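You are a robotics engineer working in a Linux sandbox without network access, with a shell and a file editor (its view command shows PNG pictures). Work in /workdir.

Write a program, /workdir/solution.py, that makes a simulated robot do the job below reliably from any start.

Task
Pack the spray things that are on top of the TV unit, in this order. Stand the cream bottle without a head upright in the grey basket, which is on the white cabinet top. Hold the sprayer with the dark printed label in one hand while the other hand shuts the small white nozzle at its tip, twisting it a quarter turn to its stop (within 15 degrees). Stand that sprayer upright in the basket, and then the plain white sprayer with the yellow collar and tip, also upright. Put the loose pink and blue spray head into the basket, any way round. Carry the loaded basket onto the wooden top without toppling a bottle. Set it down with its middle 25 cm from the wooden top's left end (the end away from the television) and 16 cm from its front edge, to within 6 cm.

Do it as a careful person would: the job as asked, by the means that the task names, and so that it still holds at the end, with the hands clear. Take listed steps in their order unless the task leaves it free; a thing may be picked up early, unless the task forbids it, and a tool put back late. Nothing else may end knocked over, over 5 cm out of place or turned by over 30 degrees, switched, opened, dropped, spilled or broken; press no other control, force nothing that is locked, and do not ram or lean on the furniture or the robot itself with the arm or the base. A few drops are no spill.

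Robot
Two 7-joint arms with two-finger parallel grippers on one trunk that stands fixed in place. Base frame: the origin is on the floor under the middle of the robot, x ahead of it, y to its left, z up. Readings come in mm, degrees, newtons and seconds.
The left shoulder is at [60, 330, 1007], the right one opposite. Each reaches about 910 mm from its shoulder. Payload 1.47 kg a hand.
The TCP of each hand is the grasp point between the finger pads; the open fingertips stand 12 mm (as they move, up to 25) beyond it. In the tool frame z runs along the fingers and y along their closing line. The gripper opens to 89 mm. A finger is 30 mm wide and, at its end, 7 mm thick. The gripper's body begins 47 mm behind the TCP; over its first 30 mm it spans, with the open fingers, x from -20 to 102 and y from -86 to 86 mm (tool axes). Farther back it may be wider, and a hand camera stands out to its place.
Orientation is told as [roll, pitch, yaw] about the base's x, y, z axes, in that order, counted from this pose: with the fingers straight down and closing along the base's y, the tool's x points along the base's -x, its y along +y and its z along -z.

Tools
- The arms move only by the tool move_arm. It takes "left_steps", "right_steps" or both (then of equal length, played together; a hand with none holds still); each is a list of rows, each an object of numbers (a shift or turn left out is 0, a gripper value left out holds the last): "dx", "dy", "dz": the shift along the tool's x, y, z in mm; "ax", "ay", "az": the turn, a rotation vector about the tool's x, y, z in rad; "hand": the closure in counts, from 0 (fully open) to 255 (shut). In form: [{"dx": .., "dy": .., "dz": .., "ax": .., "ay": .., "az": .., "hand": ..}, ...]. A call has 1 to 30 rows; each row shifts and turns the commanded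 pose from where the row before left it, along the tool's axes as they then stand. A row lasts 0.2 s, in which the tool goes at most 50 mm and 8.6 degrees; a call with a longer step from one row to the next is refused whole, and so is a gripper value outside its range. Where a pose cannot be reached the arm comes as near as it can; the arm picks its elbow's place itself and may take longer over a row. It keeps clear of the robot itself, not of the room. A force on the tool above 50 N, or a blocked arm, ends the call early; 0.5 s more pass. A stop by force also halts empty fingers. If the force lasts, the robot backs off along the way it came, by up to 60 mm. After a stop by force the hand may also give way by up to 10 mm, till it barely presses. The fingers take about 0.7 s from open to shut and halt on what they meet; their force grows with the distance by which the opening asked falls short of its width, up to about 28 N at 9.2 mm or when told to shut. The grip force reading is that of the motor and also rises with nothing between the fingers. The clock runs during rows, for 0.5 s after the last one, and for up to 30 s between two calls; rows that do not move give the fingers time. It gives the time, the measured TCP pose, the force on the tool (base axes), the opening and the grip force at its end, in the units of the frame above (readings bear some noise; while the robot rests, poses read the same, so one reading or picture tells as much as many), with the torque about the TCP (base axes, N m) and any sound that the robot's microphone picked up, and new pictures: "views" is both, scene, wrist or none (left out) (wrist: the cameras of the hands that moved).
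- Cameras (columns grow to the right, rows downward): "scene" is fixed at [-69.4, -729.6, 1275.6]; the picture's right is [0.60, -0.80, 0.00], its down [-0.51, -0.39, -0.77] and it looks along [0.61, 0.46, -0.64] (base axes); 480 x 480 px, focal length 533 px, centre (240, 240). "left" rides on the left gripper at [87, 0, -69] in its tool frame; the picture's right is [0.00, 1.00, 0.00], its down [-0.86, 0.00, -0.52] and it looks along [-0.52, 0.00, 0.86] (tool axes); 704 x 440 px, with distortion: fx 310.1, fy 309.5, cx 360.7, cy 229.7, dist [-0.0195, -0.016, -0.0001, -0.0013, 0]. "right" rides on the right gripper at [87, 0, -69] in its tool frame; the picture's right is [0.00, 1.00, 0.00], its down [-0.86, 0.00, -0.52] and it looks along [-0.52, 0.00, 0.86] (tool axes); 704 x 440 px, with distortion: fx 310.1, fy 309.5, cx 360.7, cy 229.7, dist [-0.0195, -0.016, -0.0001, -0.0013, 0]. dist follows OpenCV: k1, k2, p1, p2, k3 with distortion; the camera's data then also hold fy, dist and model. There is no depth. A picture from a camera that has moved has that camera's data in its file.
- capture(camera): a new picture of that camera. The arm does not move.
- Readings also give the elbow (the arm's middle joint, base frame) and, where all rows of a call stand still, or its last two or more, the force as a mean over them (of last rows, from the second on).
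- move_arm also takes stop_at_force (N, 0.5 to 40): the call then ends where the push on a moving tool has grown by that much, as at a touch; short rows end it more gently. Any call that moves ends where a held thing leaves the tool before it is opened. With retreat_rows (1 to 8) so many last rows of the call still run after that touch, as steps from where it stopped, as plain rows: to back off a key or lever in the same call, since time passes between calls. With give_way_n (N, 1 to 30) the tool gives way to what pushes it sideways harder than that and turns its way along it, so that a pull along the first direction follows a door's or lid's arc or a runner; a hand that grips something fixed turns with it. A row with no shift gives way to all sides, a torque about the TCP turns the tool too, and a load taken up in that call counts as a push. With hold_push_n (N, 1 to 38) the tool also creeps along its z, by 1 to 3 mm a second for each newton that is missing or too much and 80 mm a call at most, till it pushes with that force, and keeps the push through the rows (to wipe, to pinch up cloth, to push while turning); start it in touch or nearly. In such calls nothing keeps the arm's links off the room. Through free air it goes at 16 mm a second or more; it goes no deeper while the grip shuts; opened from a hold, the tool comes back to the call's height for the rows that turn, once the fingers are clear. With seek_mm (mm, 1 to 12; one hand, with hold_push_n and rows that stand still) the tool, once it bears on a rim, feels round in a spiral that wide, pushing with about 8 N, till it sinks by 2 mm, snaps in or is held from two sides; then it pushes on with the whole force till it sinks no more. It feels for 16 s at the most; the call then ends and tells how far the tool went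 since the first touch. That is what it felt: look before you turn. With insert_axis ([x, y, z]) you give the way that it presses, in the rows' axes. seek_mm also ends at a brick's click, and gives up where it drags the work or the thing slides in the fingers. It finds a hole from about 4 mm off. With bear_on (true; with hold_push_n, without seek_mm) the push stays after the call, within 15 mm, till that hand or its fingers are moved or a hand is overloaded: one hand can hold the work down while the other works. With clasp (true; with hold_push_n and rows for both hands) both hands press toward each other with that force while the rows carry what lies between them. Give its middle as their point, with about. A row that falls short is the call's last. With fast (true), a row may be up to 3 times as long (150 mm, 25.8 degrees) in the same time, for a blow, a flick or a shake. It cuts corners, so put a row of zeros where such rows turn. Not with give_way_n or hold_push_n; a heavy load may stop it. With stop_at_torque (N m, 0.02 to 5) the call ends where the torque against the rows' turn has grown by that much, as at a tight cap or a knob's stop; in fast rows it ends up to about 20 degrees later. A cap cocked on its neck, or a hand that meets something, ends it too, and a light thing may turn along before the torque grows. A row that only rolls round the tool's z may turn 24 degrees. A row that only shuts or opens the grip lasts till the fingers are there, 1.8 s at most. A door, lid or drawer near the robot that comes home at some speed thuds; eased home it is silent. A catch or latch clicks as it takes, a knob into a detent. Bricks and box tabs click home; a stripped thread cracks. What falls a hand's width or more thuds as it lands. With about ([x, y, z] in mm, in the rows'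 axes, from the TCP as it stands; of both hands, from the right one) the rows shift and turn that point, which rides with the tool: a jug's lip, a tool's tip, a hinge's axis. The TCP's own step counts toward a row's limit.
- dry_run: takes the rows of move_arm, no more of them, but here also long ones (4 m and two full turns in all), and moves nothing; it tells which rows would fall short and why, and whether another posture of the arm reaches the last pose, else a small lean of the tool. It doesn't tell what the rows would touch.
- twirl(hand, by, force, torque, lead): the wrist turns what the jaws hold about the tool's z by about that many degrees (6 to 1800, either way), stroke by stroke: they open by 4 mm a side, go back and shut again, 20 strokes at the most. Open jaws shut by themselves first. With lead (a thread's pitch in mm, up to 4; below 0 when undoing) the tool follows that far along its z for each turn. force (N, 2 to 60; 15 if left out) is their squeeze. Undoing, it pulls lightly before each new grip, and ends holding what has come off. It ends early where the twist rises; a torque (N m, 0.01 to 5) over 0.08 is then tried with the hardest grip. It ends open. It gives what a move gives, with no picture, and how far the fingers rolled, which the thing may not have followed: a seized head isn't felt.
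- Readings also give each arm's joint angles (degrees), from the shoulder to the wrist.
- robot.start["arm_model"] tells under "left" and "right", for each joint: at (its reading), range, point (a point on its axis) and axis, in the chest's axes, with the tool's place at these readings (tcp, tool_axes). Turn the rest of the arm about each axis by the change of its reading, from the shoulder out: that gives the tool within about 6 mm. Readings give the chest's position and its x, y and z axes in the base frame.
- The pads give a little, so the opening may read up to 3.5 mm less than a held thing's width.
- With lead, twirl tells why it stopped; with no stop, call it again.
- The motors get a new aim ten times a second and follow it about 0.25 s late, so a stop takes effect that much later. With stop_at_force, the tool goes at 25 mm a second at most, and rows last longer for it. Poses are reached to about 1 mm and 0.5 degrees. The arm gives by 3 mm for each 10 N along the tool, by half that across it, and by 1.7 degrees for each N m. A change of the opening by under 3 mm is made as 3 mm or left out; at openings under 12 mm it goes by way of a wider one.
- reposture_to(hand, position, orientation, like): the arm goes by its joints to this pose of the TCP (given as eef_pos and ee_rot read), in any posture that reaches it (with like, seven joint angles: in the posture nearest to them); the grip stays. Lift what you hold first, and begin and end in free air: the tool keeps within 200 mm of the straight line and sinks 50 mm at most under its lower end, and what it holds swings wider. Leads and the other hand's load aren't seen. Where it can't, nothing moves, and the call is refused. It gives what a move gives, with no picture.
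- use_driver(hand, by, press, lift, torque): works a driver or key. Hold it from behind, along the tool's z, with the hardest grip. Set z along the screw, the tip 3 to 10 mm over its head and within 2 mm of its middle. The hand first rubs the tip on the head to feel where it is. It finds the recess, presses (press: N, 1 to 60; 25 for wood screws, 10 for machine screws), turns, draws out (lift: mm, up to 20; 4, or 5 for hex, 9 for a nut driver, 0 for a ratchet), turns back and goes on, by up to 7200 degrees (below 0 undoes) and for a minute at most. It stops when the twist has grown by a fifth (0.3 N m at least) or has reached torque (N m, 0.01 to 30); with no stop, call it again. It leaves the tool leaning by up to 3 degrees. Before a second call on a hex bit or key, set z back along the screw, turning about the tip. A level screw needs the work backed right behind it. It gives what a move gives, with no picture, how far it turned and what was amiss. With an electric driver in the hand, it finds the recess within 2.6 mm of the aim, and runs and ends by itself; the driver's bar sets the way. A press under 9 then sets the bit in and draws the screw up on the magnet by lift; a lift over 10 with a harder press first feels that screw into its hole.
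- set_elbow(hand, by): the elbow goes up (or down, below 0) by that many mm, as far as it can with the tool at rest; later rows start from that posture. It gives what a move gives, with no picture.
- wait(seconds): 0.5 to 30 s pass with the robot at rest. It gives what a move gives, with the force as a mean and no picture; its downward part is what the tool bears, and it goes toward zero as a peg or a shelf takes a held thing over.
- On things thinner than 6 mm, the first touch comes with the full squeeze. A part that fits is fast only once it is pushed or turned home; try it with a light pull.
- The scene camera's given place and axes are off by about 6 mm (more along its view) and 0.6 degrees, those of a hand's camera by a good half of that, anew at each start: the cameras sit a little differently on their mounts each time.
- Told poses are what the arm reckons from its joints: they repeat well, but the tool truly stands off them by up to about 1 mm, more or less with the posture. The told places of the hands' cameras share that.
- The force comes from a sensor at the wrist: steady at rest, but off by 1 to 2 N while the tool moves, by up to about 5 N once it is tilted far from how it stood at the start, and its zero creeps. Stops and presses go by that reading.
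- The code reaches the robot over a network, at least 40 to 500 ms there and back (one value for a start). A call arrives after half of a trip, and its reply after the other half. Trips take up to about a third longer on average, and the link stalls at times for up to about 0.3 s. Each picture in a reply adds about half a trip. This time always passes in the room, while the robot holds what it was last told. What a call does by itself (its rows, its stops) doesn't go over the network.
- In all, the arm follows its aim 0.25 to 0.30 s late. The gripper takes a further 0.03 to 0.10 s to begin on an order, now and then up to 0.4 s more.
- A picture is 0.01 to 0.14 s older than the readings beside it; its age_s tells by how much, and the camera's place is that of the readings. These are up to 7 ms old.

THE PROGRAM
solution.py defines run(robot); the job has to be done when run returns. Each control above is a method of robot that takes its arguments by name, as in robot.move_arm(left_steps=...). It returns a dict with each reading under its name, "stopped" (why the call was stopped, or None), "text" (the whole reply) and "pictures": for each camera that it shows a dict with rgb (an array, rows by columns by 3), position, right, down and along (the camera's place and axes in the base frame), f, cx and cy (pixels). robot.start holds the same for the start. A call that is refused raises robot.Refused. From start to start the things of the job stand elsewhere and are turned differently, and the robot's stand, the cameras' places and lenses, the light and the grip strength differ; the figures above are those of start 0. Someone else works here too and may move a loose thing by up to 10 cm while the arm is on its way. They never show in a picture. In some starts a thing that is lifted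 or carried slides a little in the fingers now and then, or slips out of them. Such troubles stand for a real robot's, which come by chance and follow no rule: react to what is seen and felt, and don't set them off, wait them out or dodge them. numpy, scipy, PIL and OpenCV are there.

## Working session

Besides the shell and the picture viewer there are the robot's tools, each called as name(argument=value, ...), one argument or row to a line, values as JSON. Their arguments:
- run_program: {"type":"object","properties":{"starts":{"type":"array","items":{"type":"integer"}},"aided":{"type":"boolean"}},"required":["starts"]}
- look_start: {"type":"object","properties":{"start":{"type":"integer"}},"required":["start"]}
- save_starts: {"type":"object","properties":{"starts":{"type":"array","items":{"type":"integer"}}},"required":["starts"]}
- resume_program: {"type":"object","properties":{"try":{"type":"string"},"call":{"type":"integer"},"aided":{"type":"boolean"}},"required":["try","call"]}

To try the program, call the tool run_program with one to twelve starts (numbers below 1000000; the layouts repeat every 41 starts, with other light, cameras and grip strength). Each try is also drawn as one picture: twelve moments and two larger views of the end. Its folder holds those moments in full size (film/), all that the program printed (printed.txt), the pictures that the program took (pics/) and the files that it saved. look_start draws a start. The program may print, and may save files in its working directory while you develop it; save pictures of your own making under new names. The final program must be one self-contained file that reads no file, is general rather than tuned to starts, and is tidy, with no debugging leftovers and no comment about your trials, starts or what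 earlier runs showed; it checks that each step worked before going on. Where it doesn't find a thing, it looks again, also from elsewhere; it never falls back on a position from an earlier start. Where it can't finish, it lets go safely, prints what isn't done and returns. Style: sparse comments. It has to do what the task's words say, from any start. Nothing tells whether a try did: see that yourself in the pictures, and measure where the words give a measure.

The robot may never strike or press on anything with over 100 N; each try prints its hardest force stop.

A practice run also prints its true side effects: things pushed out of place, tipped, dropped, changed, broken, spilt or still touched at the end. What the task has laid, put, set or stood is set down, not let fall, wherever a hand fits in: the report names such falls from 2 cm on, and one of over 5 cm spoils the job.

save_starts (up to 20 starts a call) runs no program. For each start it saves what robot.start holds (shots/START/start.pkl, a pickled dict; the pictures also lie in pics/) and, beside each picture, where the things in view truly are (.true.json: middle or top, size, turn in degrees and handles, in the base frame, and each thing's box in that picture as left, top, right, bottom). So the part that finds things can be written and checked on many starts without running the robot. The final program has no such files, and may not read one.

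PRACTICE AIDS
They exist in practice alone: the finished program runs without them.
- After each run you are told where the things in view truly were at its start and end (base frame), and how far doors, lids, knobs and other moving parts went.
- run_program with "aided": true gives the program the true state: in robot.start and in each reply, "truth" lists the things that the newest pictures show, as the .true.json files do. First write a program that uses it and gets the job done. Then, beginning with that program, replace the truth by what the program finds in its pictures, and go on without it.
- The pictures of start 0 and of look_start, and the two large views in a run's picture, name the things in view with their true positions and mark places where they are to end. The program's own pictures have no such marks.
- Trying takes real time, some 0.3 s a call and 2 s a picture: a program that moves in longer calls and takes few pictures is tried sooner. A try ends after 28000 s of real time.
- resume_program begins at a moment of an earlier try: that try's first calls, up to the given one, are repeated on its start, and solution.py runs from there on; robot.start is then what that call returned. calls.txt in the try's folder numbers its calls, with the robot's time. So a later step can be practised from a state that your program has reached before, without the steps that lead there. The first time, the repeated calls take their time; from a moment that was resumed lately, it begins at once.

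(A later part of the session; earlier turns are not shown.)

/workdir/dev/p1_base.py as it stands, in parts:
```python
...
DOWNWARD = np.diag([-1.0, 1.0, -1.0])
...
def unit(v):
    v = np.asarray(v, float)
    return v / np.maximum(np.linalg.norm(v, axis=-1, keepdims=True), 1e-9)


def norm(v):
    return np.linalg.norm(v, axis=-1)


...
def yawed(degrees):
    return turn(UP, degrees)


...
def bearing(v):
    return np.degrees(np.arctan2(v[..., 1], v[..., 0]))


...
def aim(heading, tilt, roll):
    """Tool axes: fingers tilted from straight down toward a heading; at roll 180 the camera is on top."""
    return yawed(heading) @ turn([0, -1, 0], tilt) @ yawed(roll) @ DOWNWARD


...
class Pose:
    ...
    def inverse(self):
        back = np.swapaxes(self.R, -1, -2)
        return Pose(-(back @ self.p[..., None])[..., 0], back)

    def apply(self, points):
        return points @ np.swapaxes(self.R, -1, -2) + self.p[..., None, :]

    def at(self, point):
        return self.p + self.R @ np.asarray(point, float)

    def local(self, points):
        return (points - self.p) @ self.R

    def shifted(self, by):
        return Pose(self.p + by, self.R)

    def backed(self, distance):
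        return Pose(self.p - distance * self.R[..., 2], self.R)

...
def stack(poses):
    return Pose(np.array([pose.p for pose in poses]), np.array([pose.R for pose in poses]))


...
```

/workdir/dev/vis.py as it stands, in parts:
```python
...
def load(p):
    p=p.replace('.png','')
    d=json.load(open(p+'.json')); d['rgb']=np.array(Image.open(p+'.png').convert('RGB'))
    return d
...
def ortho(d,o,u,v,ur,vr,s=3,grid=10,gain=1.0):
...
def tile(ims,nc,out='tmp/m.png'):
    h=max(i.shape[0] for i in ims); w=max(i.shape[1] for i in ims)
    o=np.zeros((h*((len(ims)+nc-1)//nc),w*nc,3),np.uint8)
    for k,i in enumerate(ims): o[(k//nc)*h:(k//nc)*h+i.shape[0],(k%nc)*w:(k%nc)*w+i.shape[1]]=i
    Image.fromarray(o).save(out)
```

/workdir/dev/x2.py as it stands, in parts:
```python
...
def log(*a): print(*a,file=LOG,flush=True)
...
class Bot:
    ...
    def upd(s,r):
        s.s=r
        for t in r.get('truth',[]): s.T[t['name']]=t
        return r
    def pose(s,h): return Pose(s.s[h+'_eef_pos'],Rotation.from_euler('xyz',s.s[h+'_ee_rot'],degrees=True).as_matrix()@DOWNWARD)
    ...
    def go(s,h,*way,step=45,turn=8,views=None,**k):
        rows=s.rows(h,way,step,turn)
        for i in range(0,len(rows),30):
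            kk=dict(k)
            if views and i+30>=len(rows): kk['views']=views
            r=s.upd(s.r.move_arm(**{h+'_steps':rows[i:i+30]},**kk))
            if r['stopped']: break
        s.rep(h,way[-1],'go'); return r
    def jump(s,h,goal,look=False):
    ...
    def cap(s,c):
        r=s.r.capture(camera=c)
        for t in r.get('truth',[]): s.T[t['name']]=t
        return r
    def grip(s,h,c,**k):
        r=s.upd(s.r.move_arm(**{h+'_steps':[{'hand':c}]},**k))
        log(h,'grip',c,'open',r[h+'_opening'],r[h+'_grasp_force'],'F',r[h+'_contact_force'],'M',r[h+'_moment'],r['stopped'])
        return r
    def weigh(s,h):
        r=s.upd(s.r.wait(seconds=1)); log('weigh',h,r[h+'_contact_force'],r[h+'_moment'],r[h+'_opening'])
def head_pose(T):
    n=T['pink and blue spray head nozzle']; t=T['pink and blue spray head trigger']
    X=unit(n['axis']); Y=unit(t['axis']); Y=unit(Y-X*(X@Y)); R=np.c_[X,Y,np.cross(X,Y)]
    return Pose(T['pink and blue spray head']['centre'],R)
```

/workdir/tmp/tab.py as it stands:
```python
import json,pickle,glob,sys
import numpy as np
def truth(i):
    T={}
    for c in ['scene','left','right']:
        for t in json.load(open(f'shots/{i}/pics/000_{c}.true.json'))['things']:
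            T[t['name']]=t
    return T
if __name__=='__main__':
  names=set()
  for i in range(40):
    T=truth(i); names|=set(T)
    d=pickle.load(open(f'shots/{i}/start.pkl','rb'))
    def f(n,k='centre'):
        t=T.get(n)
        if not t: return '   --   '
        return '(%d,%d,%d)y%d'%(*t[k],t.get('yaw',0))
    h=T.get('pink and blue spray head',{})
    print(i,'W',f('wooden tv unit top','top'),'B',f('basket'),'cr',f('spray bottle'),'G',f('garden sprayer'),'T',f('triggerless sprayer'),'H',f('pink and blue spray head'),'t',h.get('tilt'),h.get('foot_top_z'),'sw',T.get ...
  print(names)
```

View /workdir/tmp/m.png

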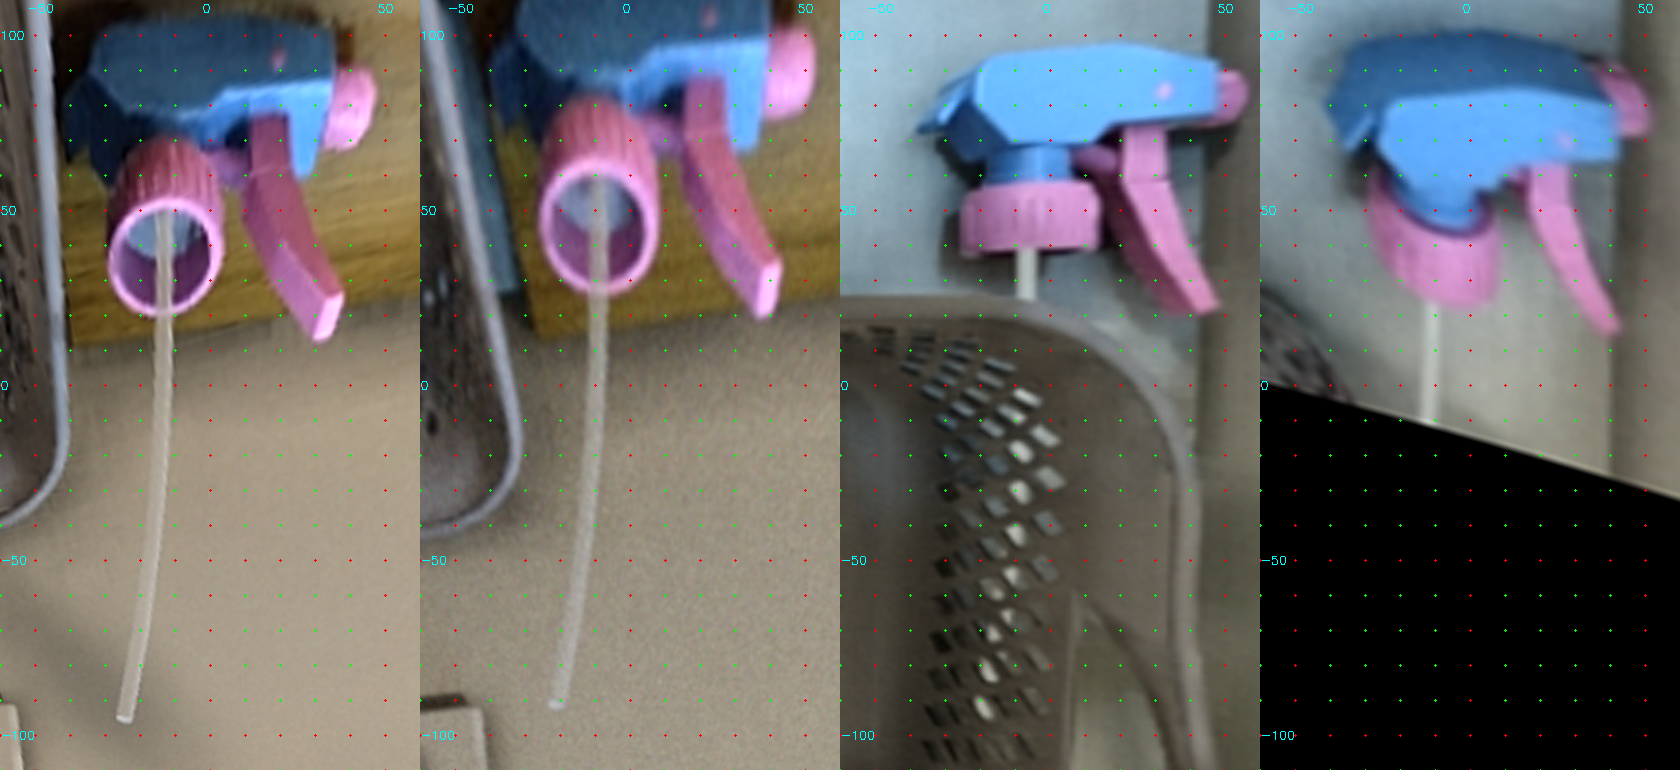

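View /workdir/tmp/m2.png

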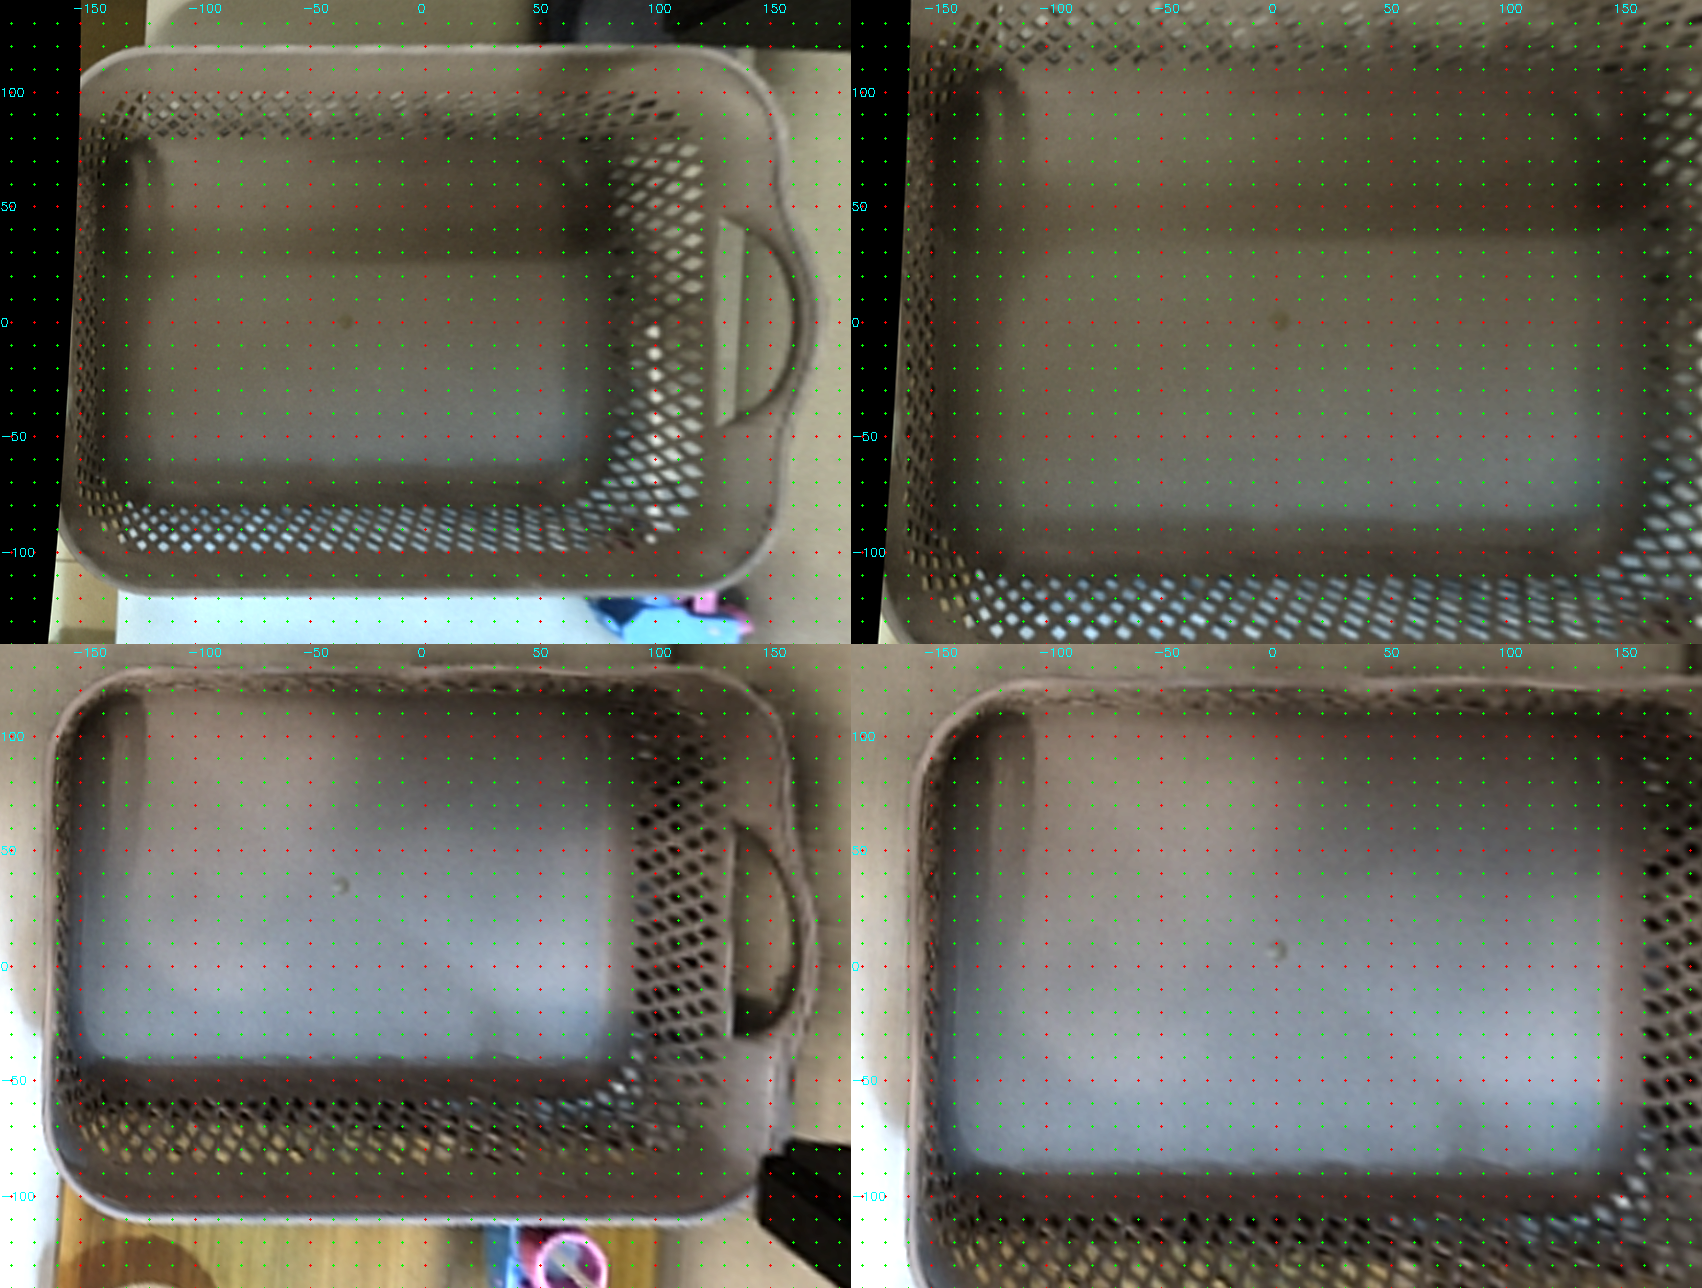

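```bash
cd /workdir; cat > dev/e4.py <<'E'
def cnt(w): return int(round(255*(1-w/88.9)))
def run(robot):
    b=Bot(robot)
    b.jump('left',Pose([450,280,850],aim(-10,0,0)),True)
    b.jump('right',Pose([450,-330,850],aim(0,20,180)),True)
    B=Pose(b.T['basket']['centre'],yawed(b.T['basket']['yaw'])); B.p[2]=423
    slots=sorted([B.at(s) for s in [(-85,40,0),(0,-40,0),(85,40,0)]],key=lambda p:-norm(p-b.K['right'].shoulder))
    for k,name in enumerate(['spray bottle','garden sprayer','triggerless sprayer']):
        c=np.array(b.T[name]['centre']); c[2]=442
        hd=bearing(c-b.K['right'].shoulder) if k==0 else 0
        g=Pose(c+[0,0,130],aim(hd,40,180)).backed(4)
        b.jump('right',g.backed(60).shifted([0,0,120]),True)
        b.go('right',g.backed(60),g)
        b.grip('right',255)
        b.go('right',g.shifted([0,0,140])); b.weigh('right')
        hold=g.inverse@Pose(c,np.eye(3))
        if k==1:
            P=Pose([470,-150,560],yawed(0))
            b.jump('right',P@hold.inverse)
            b.jump('left',Pose([470,120,850],aim(-90,55,180)),True)
            n=b.T['triggerless white spray head nozzle']; log(n,P.at([0,48,203]))
            ax=unit(n['axis']); R=aim(bearing(-ax),np.degrees(np.arccos(ax[2])),135)
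            t=Pose(n['centre'],R).backed(19)
            b.grip('left',cnt(45))
            b.jump('left',t.backed(60),True)
            b.go('left',t,step=15,views='both')
            b.grip('left',255,views='both'); b.weigh('left'); b.weigh('right')
            for i in range(11):
                r=b.upd(robot.move_arm(left_steps=[{'az':np.radians(10)}],views='wrist' if i%2==0 else 'none'))
                log(i,'Mz',round(float(np.array(r['left_moment'])@R[:,2]),3),round(float(np.array(r['right_moment'])@R[:,2]),3),r['left_contact_force'],r['left_opening'],r['right_opening'],b.T['triggerless white spray head nozzle']['now'],r['stopped'])
            b.grip('left',cnt(45))
            b.go('left',b.pose('left').backed(80))
            b.jump('left',Pose([450,330,850],aim(-20,20,180)))
            b.grip('left',0)
        s=slots[k]; hd2=bearing(s-b.K['right'].shoulder)
        pl=Pose(s,yawed(hd2-hd))@hold.inverse
        b.jump('right',pl.shifted([0,0,170]))
        b.go('right',pl.shifted([0,0,12]))
        b.go('right',pl.shifted([0,0,-8]),step=3,stop_at_force=3)
        b.grip('right',cnt(55))
        b.go('right',pl.backed(70),pl.backed(70).shifted([0,0,100]))
        b.grip('right',0)
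        b.cap('right'); log(b.T[name],s)
    b.jump('right',Pose([450,-330,850],aim(0,20,180)))
    b.jump('left',Pose([520,100,850],aim(-20,0,0)),True)
    H=head_pose(b.T); log(H.p)
    g=Pose(H.at([-18,0,-70]),aim(-20,15,0))
    b.grip('left',cnt(40))
    b.jump('left',g.backed(80),True)
    b.go('left',g,views='wrist'); b.grip('left',255,views='wrist')
    b.go('left',g.shifted([0,0,120]),views='both'); b.weigh('left'); log(b.T['pink and blue spray head'])
E
cat dev/p1_base.py dev/p2_kin.py dev/x2.py dev/e4.py > solution.py
```

```text
(no output)
```

run_program(
  starts=[1],
  aided=true,
)

```text
start 1: the program ran to its end; ended at 118 s after 76 calls; force stops 0; side effects: switch walls was changed; bottle is still touched; bottle/cap is still touched; bottle/cap is still touched; picture: runs/006_start1/film.png
truly, at the start (base frame, mm): spray bottle middle [500.0, -117.0, 519.0], turned -90.0 degrees; grey basket top [488.0, 143.0, 423.0], turned 173.0 degrees; garden sprayer middle [500.0, -267.0, 519.0], turned -90.0 degrees; triggerless white spray head nozzle middle [500.0, -218.0, 645.0], turned to 90.0 degrees (shut 0.0, open 90.0); triggerless sprayer middle [500.0, -437.0, 519.0], turned -90.0 degrees; pink and blue spray head middle [684.0, 40.0, 513.0], turned 92.0 degrees; basket middle [488.0, 143.0, 473.0], turned 173.0 degrees; wooden tv unit top top [560.0, -340.0, 442.0], turned -90.0 degrees; ceiling light switch middle [703.0, 82.0, 625.0], turned to 6.0 degrees (shut -6.0, open 6.0); wall lights switch middle [703.0, 51.0, 625.0], turned to 6.0 degrees (shut -6.0, open 6.0); tv light switch middle [703.0, 20.0, 625.0], turned to 6.0 degrees (shut -6.0, open 6.0); triggerless yellow-tipped spray head nozzle middle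 [500.0, -388.0, 645.0], turned to 90.0 degrees (shut 0.0, open 90.0); triggerless white spray head middle [500.0, -263.0, 550.0], turned -90.0 degrees; triggerless yellow-tipped spray head middle [500.0, -433.0, 550.0], turned -90.0 degrees; pink and blue spray head trigger middle [685.0, 11.0, 463.0], turned to -0.0 degrees (shut 0.0, open 20.0); pink and blue spray head nozzle middle [686.0, -11.0, 436.0], turned to 90.0 degrees (shut 0.0, open 90.0)
truly, at the end (base frame, mm): spray bottle middle [491.0, 184.0, 500.0], turned -66.0 degrees; grey basket top [488.0, 143.0, 423.0], turned 173.0 degrees; garden sprayer middle [567.0, 97.0, 500.0], turned -50.0 degrees; triggerless white spray head nozzle middle [536.0, 134.0, 626.0], turned to 0.0 degrees (shut 0.0, open 90.0); triggerless sprayer middle [440.0, -367.0, 781.0], turned -96.0 degrees; pink and blue spray head middle [688.0, 58.0, 624.0], turned 107.0 degrees; basket middle [488.0, 143.0, 473.0], turned 173.0 degrees; wooden tv unit top top [560.0, -340.0, 442.0], turned -90.0 degrees; triggerless yellow-tipped spray head middle [448.0, -358.0, 809.0], turned -96.0 degrees; triggerless yellow-tipped spray head nozzle middle [476.0, -299.0, 891.0], turned to 90.0 degrees (shut 0.0, open 90.0); wall lights switch middle [703.0, 51.0, 626.0], turned to -6.0 degrees (shut -6.0, open 6.0); ceiling light switch middle [703.0, 82.0, 625.0], turned to 6.0 degrees (shut -6.0, open 6.0); tv light switch middle [703.0, 20.0, 625.0], turned to 6.0 degrees (shut -6.0, open 6.0); pink and blue spray head trigger middle [696.0, 42.0, 569.0], turned to -0.0 degrees (shut 0.0, open 20.0); triggerless white spray head middle [565.0, 100.0, 531.0], turned -50.0 degrees; pink and blue spray head nozzle middle [702.0, 27.0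, 537.0], turned to 90.0 degrees (shut 0.0, open 90.0)
truly, parts that move: triggerless white spray head nozzle turns from 0 (shut) to 90 (open) degrees: 90 at the start, -0 to 90 on the way, 0 at the end; ceiling light switch turns from -6 (shut) to 6 (open) degrees: 6 at the start, 5.7 to 6 on the way, 6 at the end; wall lights switch turns from -6 (shut) to 6 (open) degrees: 6 at the start, -6 to 6 on the way, -6 at the end; tv light switch turns from -6 (shut) to 6 (open) degrees: 6 at the start, 6 to 6 on the way, 6 at the end; triggerless yellow-tipped spray head nozzle turns from 0 (shut) to 90 (open) degrees: 90 at the start, 90 to 90 on the way, 90 at the end; pink and blue spray head trigger turns from 0 (shut) to 20 (open) degrees: -0 at the start, -0 to -0 on the way, -0 at the end; pink and blue spray head nozzle turns from 0 (shut) to 90 (open) degrees: 90 at the start, 90 to 90 on the way, 90 at the end; left white drawer slides from 0 (shut) to 260 (open) mm: 0 at the start, 0 to 0 on the way, 0 at the end
```

```bash
cd /workdir; r=runs/006_start1; grep -v -e wanted $r/log.txt | sed -e 's/ q \[[^]]*\]//' | cut -c1-175 | grep -v "^jump"; grep -e NO -e REF $r/log.txt
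```

```text
NO IK left [450. 280. 850.] [ -0.2  -3.9   7.5 142.5   0.8  41.3 171. ]
go right t 8.1 at [ 498.5 -117.8  574.6] err [1.  0.4] F [0.3, -0.4, -0.1] M [0.07, 0.0, 0.02] o 88.7 
right grip 255 open 38.9 27.7 F [0.0, 0.2, 0.5] M [0.0, 0.0, -0.03] None
go right t 11.1 at [ 496.6 -117.8  715.5] err [1.2 0.3] F [0.6, 0.1, -0.1] M [-0.01, 0.05, -0.02] o 38.9 
weigh right [0.5, 0.0, 0.2] [-0.01, 0.08, -0.01] 38.9
go right t 17.5 at [491.3 180.7 568. ] err [0.1 0.2] F [0.2, 0.2, 0.0] M [-0.04, 0.02, -0.02] o 38.9 
go right t 19.5 at [491.1 181.  556.2] err [8.1 0.3] F [0.1, 0.2, 1.1] M [-0.01, 0.06, 0.0] o 38.9 stopped in row 6 (right hand): the force on the tool changed by as much as w
right grip 97 open 54.8 0.0 F [0.2, 0.1, 0.7] M [-0.05, 0.04, -0.01] None
go right t 22.4 at [461.3 147.2 709. ] err [1.4 0.3] F [0.2, 0.3, 0.1] M [-0.04, 0.01, -0.01] o 54.8 
right grip 0 open 88.7 0.0 F [0.2, 0.2, 0.3] M [-0.04, 0.01, -0.02] None
{'name': 'spray bottle', 'centre': [491.0, 184.0, 500.0], 'size': [91.0, 91.0, 155.0], 'yaw': -66.0, 'tilt': 0, 'foot_top_z': [423.0, 578.0]} [492.9 182.7 423. ]
go right t 29.4 at [ 497.4 -267.4  575. ] err [0.4 0.2] F [-0.4, -0.1, 0.0] M [0.02, -0.07, -0.02] o 88.7 
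right grip 255 open 39.1 28.2 F [-0.2, 0.2, 0.2] M [0.05, -0.04, -0.03] None
go right t 33.1 at [ 497.5 -267.7  714.7] err [0.8 0.1] F [0.0, 0.0, -0.3] M [0.0, -0.01, -0.03] o 39.1 
weigh right [-0.2, 0.1, -0.3] [-0.01, -0.04, -0.04] 39.1
{'name': 'triggerless white spray head nozzle', 'centre': [471.0, -100.0, 763.0], 'handles': [[471.0, -100.0, 764.0]], 'moves': 'turns', 'axis': [0.0, 0.93, 0.37], 'pivot': [4
left grip 126 open 44.7 0.0 F [0.1, 0.0, -0.1] M [0.02, 0.01, -0.01] None
go left t 45.5 at [469.9 -82.  768.8] err [1.7 0.1] F [-0.3, 2.5, 0.8] M [0.04, 0.04, -0.06] o 44.7 
left grip 255 open 14.5 27.5 F [0.2, 2.5, 0.8] M [0.01, 0.0, -0.02] None
weigh left [0.2, 2.6, 0.9] [0.01, 0.01, -0.01] 14.5
weigh right [-0.5, -2.8, -1.5] [0.15, -0.05, 0.01] 38.9
0 Mz -0.026 0.054 [-0.1, 2.2, 1.4] 14.5 38.9 79.8 None
1 Mz -0.048 0.024 [-0.1, 2.3, 1.3] 14.5 38.9 70.3 None
2 Mz -0.039 0.048 [-0.2, 1.7, 1.8] 14.5 38.9 60.3 None
3 Mz -0.043 -0.004 [0.2, 1.6, 2.6] 14.5 38.9 50.4 None
4 Mz -0.041 -0.009 [0.1, 1.6, 2.1] 14.5 38.9 40.3 None
5 Mz -0.039 0.046 [0.2, 1.4, 3.0] 14.5 38.9 30.5 None
6 Mz -0.03 0.037 [-0.3, 1.8, 3.0] 14.5 38.9 20.6 None
7 Mz -0.041 0.031 [-0.3, 2.1, 2.8] 14.5 38.9 10.8 None
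8 Mz -0.039 0.019 [-0.3, 2.3, 3.7] 14.5 38.9 0.3 None
9 Mz -0.087 0.072 [-0.3, 2.2, 2.5] 14.5 38.9 -0.0 None
10 Mz -0.165 0.197 [-0.4, 3.3, 2.1] 14.5 38.9 -0.0 None
left grip 126 open 44.7 0.0 F [2.1, 0.5, 0.4] M [0.05, 0.03, -0.02] None
go left t 64.2 at [466.4 -57.2 782.8] err [51.   0.7] F [0.2, 0.0, -0.3] M [-0.01, 0.02, -0.03] o 45.2 
left grip 0 open 88.7 0.1 F [-0.1, 0.2, -0.2] M [-0.02, -0.01, 0.0] None
go right t 73.8 at [565.3  91.  568.5] err [0.6 0.4] F [0.1, 0.1, -0.3] M [-0.03, 0.0, -0.02] o 38.9 
go right t 75.8 at [565.4  91.9 556.8] err [8.8 0.2] F [0.4, -0.1, 0.8] M [-0.05, 0.04, 0.0] o 38.9 stopped in row 7 (right hand): the force on the tool changed by as much as 
right grip 97 open 54.8 0.1 F [0.2, 0.1, 0.5] M [-0.04, 0.03, -0.02] None
go right t 78.8 at [530.5  63.7 709.7] err [1.3 0.5] F [0.2, -0.2, 0.5] M [0.01, 0.03, 0.0] o 54.8 
right grip 0 open 88.7 0.1 F [0.1, -0.2, 0.3] M [0.01, 0.0, -0.01] None
{'name': 'garden sprayer', 'centre': [567.0, 97.0, 500.0], 'size': [91.0, 91.0, 155.0], 'yaw': -50.0, 'tilt': 0, 'foot_top_z': [423.0, 578.0]} [567.5  92.9 423. ]
go right t 84.8 at [ 497.5 -436.1  574.2] err [1.2 0.1] F [0.0, -0.1, 0.1] M [0.01, -0.02, -0.01] o 88.7 
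right grip 255 open 38.3 28.6 F [-0.3, -0.2, -0.2] M [0.0, -0.1, -0.03] None
go right t 89.0 at [ 498.3 -438.   714.9] err [1.3 0. ] F [0.0, -0.3, -0.4] M [0.02, -0.03, -0.01] o 38.3 
weigh right [-0.2, -0.2, -0.3] [0.02, -0.03, -0.01] 38.3
go right t 95.0 at [397.3 112.2 568.4] err [0.7 0.3] F [0.6, -0.1, 0.3] M [-0.05, 0.11, 0.04] o 36.8 
go right t 96.7 at [397.  111.6 559.8] err [11.7  0.3] F [0.1, -0.2, 1.2] M [-0.06, 0.01, -0.01] o 36.8 stopped in row 5 (right hand): the force on the tool changed by as much
right grip 97 open 54.8 0.0 F [0.1, -0.1, 0.5] M [-0.03, 0.02, 0.0] None
go right t 100.3 at [369.9  77.1 709.1] err [1.4 0.2] F [-0.1, 0.5, -0.2] M [-0.07, -0.01, -0.05] o 54.8 
right grip 0 open 88.4 0.1 F [-0.1, 0.0, -0.1] M [-0.02, 0.0, -0.03] None
{'name': 'triggerless sprayer', 'centre': [390.0, 50.0, 640.0], 'size': [91.0, 91.0, 155.0], 'yaw': -36.0, 'tilt': 9, 'foot_top_z': [553.0, 726.0]} [398.8 113.7 423. ]
[684.  40. 513.]
left grip 140 open 39.7 0.0 F [0.0, 0.3, 0.1] M [-0.04, 0.0, 0.01] None
go left t 113.5 at [681.4  64.  580.7] err [1.8 0.6] F [-3.4, 0.4, -0.2] M [-0.03, -0.33, 0.0] o 39.7 
left grip 255 open 4.9 25.6 F [-6.6, -0.6, 4.7] M [-0.6, -0.13, 0.12] None
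go left t 116.4 at [681.1  65.6 694. ] err [7.1 1.3] F [-6.5, 0.4, -4.3] M [0.02, -0.33, -0.02] o 4.3 
weigh left [-7.0, 0.3, -4.1] [0.0, -0.44, 0.01] 4.3
{'name': 'pink and blue spray head', 'centre': [688.0, 58.0, 624.0], 'size': [75.0, 33.0, 189.0], 'yaw': 107.0, 'tilt': 172, 'foot_top_z': [525.0, 723.0]}
NO IK left [450. 280. 850.] [ -0.2  -3.9   7.5 142.5   0.8  41.3 171. ]
```

View /workdir/runs/006_start1/film.png

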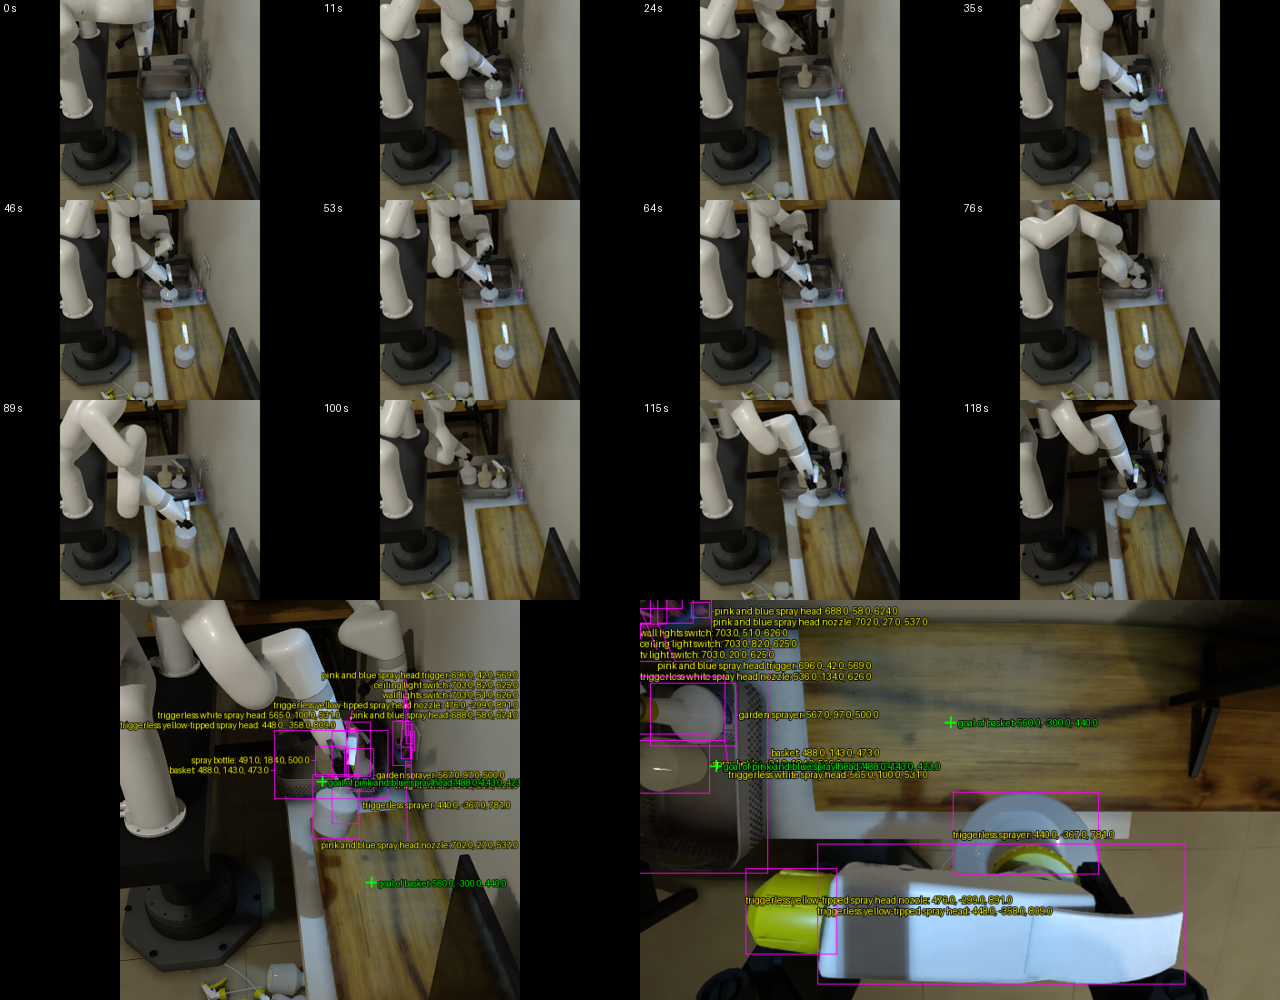

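```bash
cd /workdir
r=runs/006_start1; grep -e "left t" $r/log.txt | sed -e 's/ F \[.*//' | cut -c1-150 | sed -n 1,6p
cat > tmp/o3.py <<'E'
import sys; sys.path.insert(0,'dev'); sys.path.insert(0,'tmp')
from vis import *
o=np.array([450,-50,0.])
a=ortho(load('runs/003_start0/pics/001_left'),o+[0,0,420],[0,-1,0],[1,0,0],(-650,150),(-120,400),1.1,grid=20,gain=1.4)
b=ortho(load('runs/003_start0/pics/002_right'),o+[0,0,442],[0,-1,0],[1,0,0],(-50,800),(-120,400),1.1,grid=20,gain=1.6)
c=ortho(load('runs/005_start15/pics/016_left'),o+[308,0,0],[0,-1,0],[0,0,1],(-220,20),(540,700),3,grid=10,gain=1.4)
d=ortho(load('runs/004_start0/pics/009_left'),o+[0,-570,0],[-1,0,0],[0,0,1],(-380,470),(400,1100),.8,grid=20,gain=1.4)
tile([a,b,c,d],2)
E
python3 tmp/o3.py
```

```text
jump left t 39.2 at [469.8 120.  850.2] err [0.3 0.2] q [-5.4, 11.8, 12.3, 135.3, 72.4, 55.8, -139.4]
jump left t 43.5 at [471.7 -26.5 792.7] err [0.9 0.2] q [-46.9, 83.6, 66.9, 131.9, -14.9, 3.8, -132.4]
go left t 45.5 at [469.9 -82.  768.8] err [1.7 0.1] q [-35.7, 87.4, 65.1, 125.2, -15.4, -1.3, -131.6]
go left t 64.2 at [466.4 -57.2 782.8] err [51.   0.7] q [-53.0, 117.6, 72.4, 121.6, -90.1, 28.2, -175.4]
jump left t 68.5 at [450.  330.2 850. ] err [0.2 0.1] q [5.2, -12.4, -5.4, 158.8, 21.5, 15.7, -40.2]
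jump left t 108.4 at [520.3  99.8 849.8] err [0.4 0.2] q [18.0, 16.9, 9.1, 116.1, -3.6, 47.1, -171.1]
```

View /workdir/tmp/m.png

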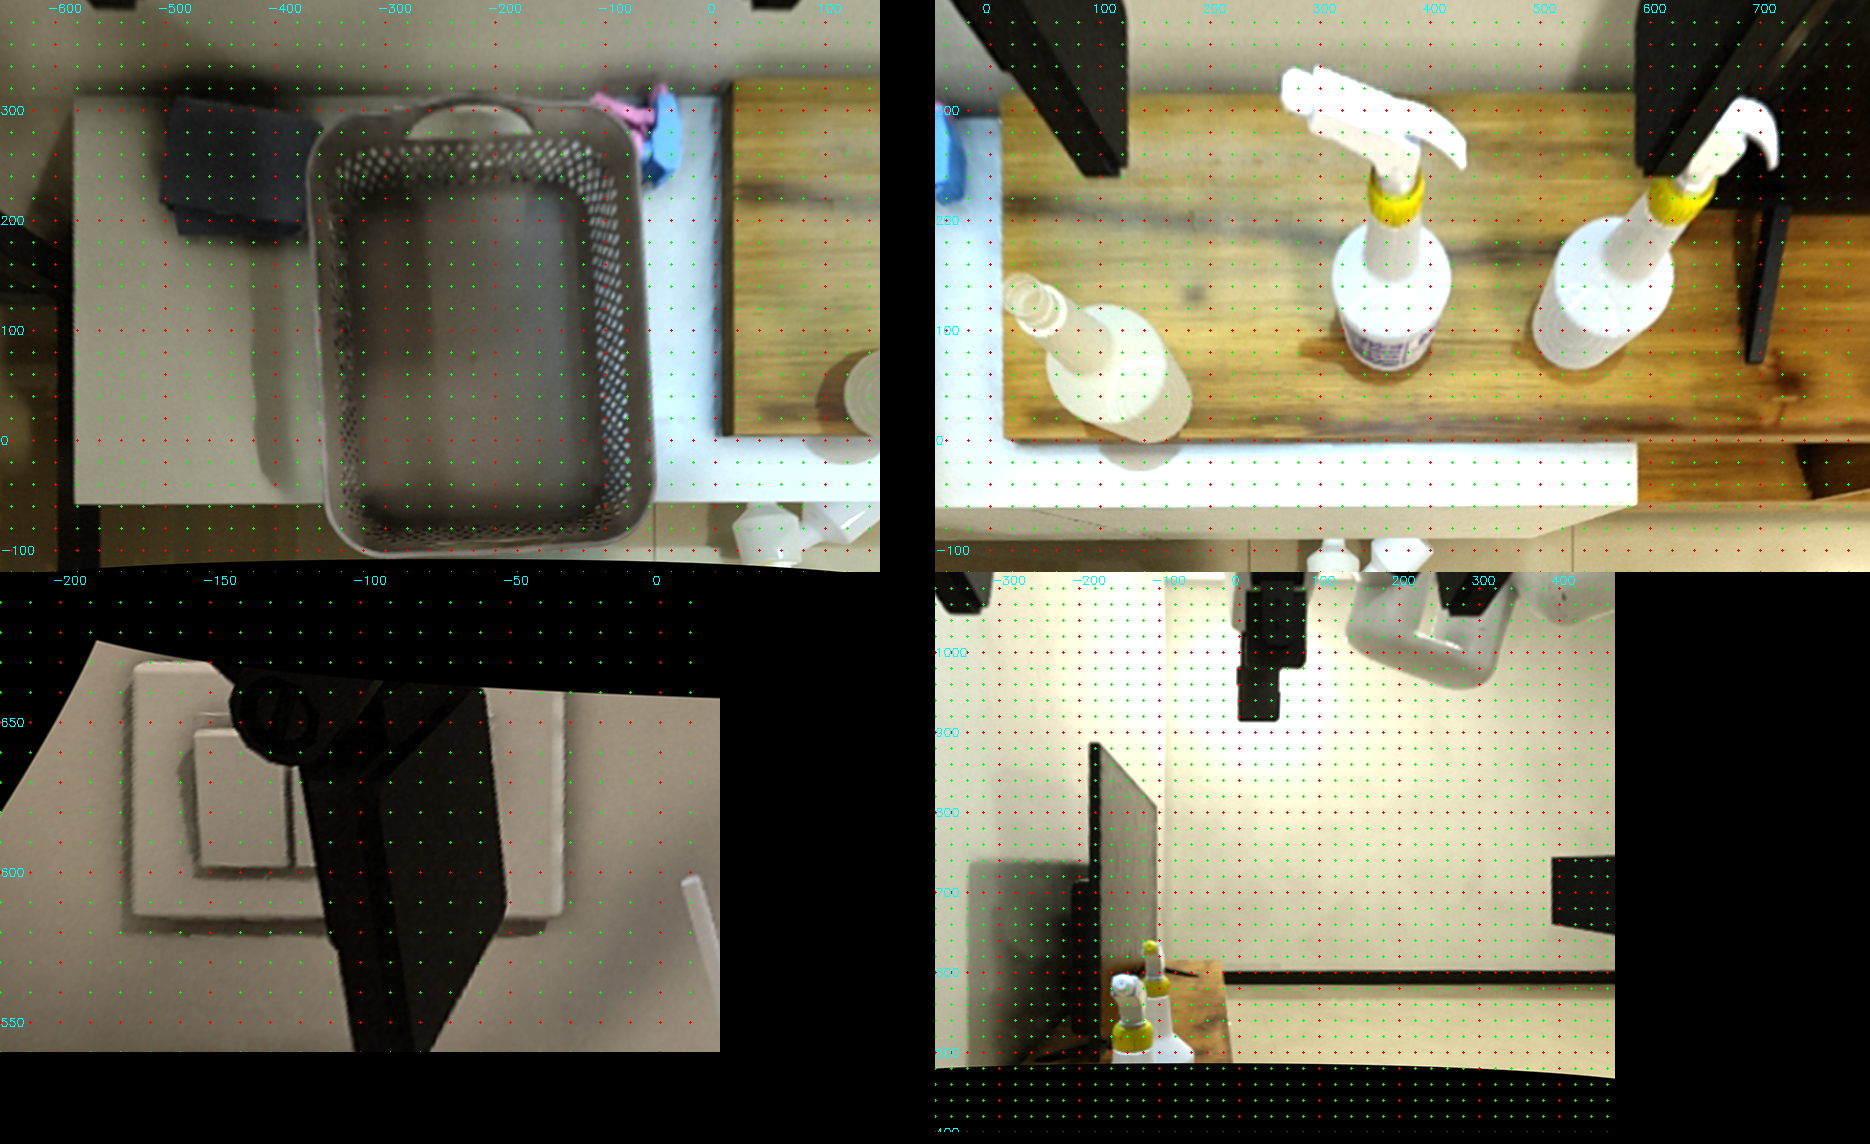

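```bash
cd /workdir
cat > dev/p4_view.py <<'E'


# ---------------------------------------------------------------- pictures

def blur(image, sigma):
    return cv2.GaussianBlur(image, (0, 0), sigma)


def slopes(image):
    return cv2.Sobel(image, cv2.CV_32F, 1, 0, scale=1 / 8), cv2.Sobel(image, cv2.CV_32F, 0, 1, scale=1 / 8)


def ramp(values, low, high):
    return np.clip((values - low) / (high - low), 0, 1)


class View:
    """A hand camera's picture with its place, and the maps that the fits read."""

    def __init__(self, picture, shift=(0, 0, 0), hidden=()):
        R = Rotation.from_matrix(np.array([picture[k] for k in ("right", "down", "along")]).T).as_matrix()
        self.pose = Pose(np.array(picture["position"]) + R @ np.array(shift, float), R)
        self.focal = np.array([picture["f"], picture.get("fy", picture["f"])])
        self.centre = np.array([picture["cx"], picture["cy"]])
        self.dist = np.array(picture.get("dist", np.zeros(5)), float)
        self.rgb = np.asarray(picture["rgb"])
        self.size = np.array(self.rgb.shape[1::-1])
        self.seen = np.zeros(self.rgb.shape[:2], np.float32)
        self.seen[3:-3, 3:-3] = 1
        for part in hidden:
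            if (self.pose.local(part)[:, 2] > 15).all():
                cv2.fillConvexPoly(self.seen, cv2.convexHull(self.project(part).astype(np.int32)), 0)
        self.log = np.log(blur(self.rgb.astype(np.float32), 0.8) + 12)
        self.light = self.log.mean(2)
        self.maps = {}

    def project(self, points):
        return self.pixels(self.pose.local(points))

    def pixels(self, local):
        depth = np.maximum(local[..., 2], 1.0)
        x, y = local[..., 0] / depth, local[..., 1] / depth
        k1, k2, p1, p2, k3 = self.dist
        r = np.minimum(x * x + y * y, 2.6)
        scale = 1 + r * (k1 + r * (k2 + r * k3))
        return np.stack([x * scale + 2 * p1 * x * y + p2 * (r + 2 * x * x),
                         y * scale + p1 * (r + 2 * y * y) + 2 * p2 * x * y], -1) * self.focal + self.centre

    def rays(self, pixels):
        matrix = np.array([[self.focal[0], 0, self.centre[0]], [0, self.focal[1], self.centre[1]], [0, 0, 1]])
        flat = cv2.undistortPoints(np.asarray(pixels, float).reshape(-1, 1, 2), matrix, self.dist)[:, 0]
        return unit(np.c_[flat, np.ones(len(flat))]) @ self.pose.R.T

    def map(self, name, sigma=0):
        if (name, sigma) not in self.maps:
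            if sigma:
                image = blur(self.map(name), sigma)
            else:
                image = getattr(self, "_" + name)().astype(np.float32)
                image *= self.seen if image.ndim == 2 else self.seen[..., None]
            self.maps[name, sigma] = image
        return self.maps[name, sigma]

    def read(self, name, pixels, sigma=0):
        image = self.map(name, sigma)
        flat = np.clip(pixels.reshape(-1, 2), -9, 2000).astype(np.float32)
        grid = np.resize(flat, (len(flat) // 1000 + 1, 1000, 2))
        values = cv2.remap(image, grid, None, cv2.INTER_LINEAR).reshape((-1,) + image.shape[2:])
        return values[:len(flat)].reshape(pixels.shape[:-1] + image.shape[2:])

    def along(self, name, points, ahead, sigma):
        """How strongly an oriented map agrees with the short lines from points to ahead."""
        pixels = self.project(points)
        way = unit(self.project(ahead) - pixels)
        values = self.read(name, pixels, sigma)
        return values[..., 0] * (way[..., 1] ** 2 - way[..., 0] ** 2) - values[..., 1] * 2 * way[..., 0] * way[..., 1]

    def _visible(self):
        return self.seen.copy()

    def _light(self):
        return self.light - np.median(self.light)

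    def _edge(self):
        dx, dy = slopes(np.dstack([self.light, 0.6 * blur(self.log[..., 1] - self.log[..., 2], 0.8)]))
        a, b = (dx * dx - dy * dy).sum(2), 2 * (dx * dy).sum(2)
        power = np.hypot(a, b) + 1e-9
        return np.dstack([a, b]) * (1 / (np.sqrt(power) * (np.sqrt(power) + 0.04)))[..., None]

    def _rise(self):
        dx, dy = slopes(self.light)
        return np.dstack([dx, dy]) / (np.hypot(dx, dy) + 0.15)[..., None]


def search(score, start, spread, rounds=8, count=160, seed=0):
    """Cross-entropy search for the numbers that score best; score takes rows of them."""
    rng = np.random.default_rng(seed)
    best = mean = np.array(start, float)
    cover = np.diag(np.array(spread, float) ** 2)
    for _ in range(rounds):
        tries = np.r_[[best, mean], rng.multivariate_normal(mean, cover, count)]
        scores = score(tries)
        elite = tries[np.argsort(-scores)[:count // 7]]
        cover = 0.75 * (elite - mean).T @ (elite - mean) / len(elite) + 0.15 * cover
        best, mean = elite[0], elite.mean(0)
    return best, scores.max()


def lines(*chains, step=4.0):
    """Points along polylines, and beside each the point a millimetre further on."""
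    points, ahead = [], []
    for chain in chains:
        for a, b in itertools.pairwise(np.asarray(chain, float)):
            count = max(1, round(norm(b - a) / step))
            points.append(a + (np.arange(count)[:, None] + 0.5) / count * (b - a))
            ahead.append(points[-1] + unit(b - a))
    return np.concatenate(points), np.concatenate(ahead)
E
cat > dev/off.py <<'E'
import sys,os,pickle,json,time,glob
sys.path.insert(0,'/workdir/dev'); sys.path.insert(0,'/workdir/tmp'); os.chdir('/workdir')
for f in sorted(glob.glob('dev/p[0-9]_*.py')): exec(compile(open(f).read(),f,'exec'))
from vis import load,tile,ortho
from tab import truth
np.set_printoptions(precision=1,suppress=True,linewidth=170)
def start(i): return pickle.load(open(f'shots/{i}/start.pkl','rb'))
def toolpose(s,h): return Pose(s[h+'_eef_pos'],Rotation.from_euler('xyz',s[h+'_ee_rot'],degrees=True).as_matrix()@DOWNWARD)
def draw(view,pts,col=(0,255,0),im=None,s=1,gain=1.5):
    if im is None: im=cv2.resize(np.clip(view.rgb*float(gain),0,255).astype(np.uint8),None,fx=s,fy=s,interpolation=cv2.INTER_CUBIC)
    for p in (view.project(np.asarray(pts).reshape(-1,3))+.5)*s-.5:
        if abs(p).max()<5000: cv2.circle(im,(int(round(p[0])),int(round(p[1]))),0 if s<2 else 1,col,-1)
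    return im
E
cat > tmp/c1.py <<'E'
exec(open('/workdir/dev/off.py').read())
ims=[];C=[]
for i in range(40):
    s=start(i)
    for h in ['left','right']:
        v=View(s['pictures'][h]); t=toolpose(s,h); c=t.inverse@v.pose; C.append(np.r_[c.p,c.R[:,2]*100,c.R[:,0]*100,s[h+'_opening']])
        if i in(0,9) and h=='left':
            ch=[[(15,k*51.5,12),(15,k*44.5,12),(-15,k*44.5,12),(-15,k*44.5,-25)] for k in(1,-1)]
            ims.append(draw(v,t.apply(lines(*ch,step=2)[0]),s=3,gain=2.5)[780:,400:1800])
C=np.array(C); print(C.mean(0),C.std(0))
tile(ims,1)
E
python3 tmp/c1.py
```

```text
[ 86.7  -0.  -69.7 -51.7  -0.   85.6  -0.  100.   -0.   88.8] [0.5 0.6 0.2 0.1 0.1 0.1 0.1 0.  0.1 0.1]
```

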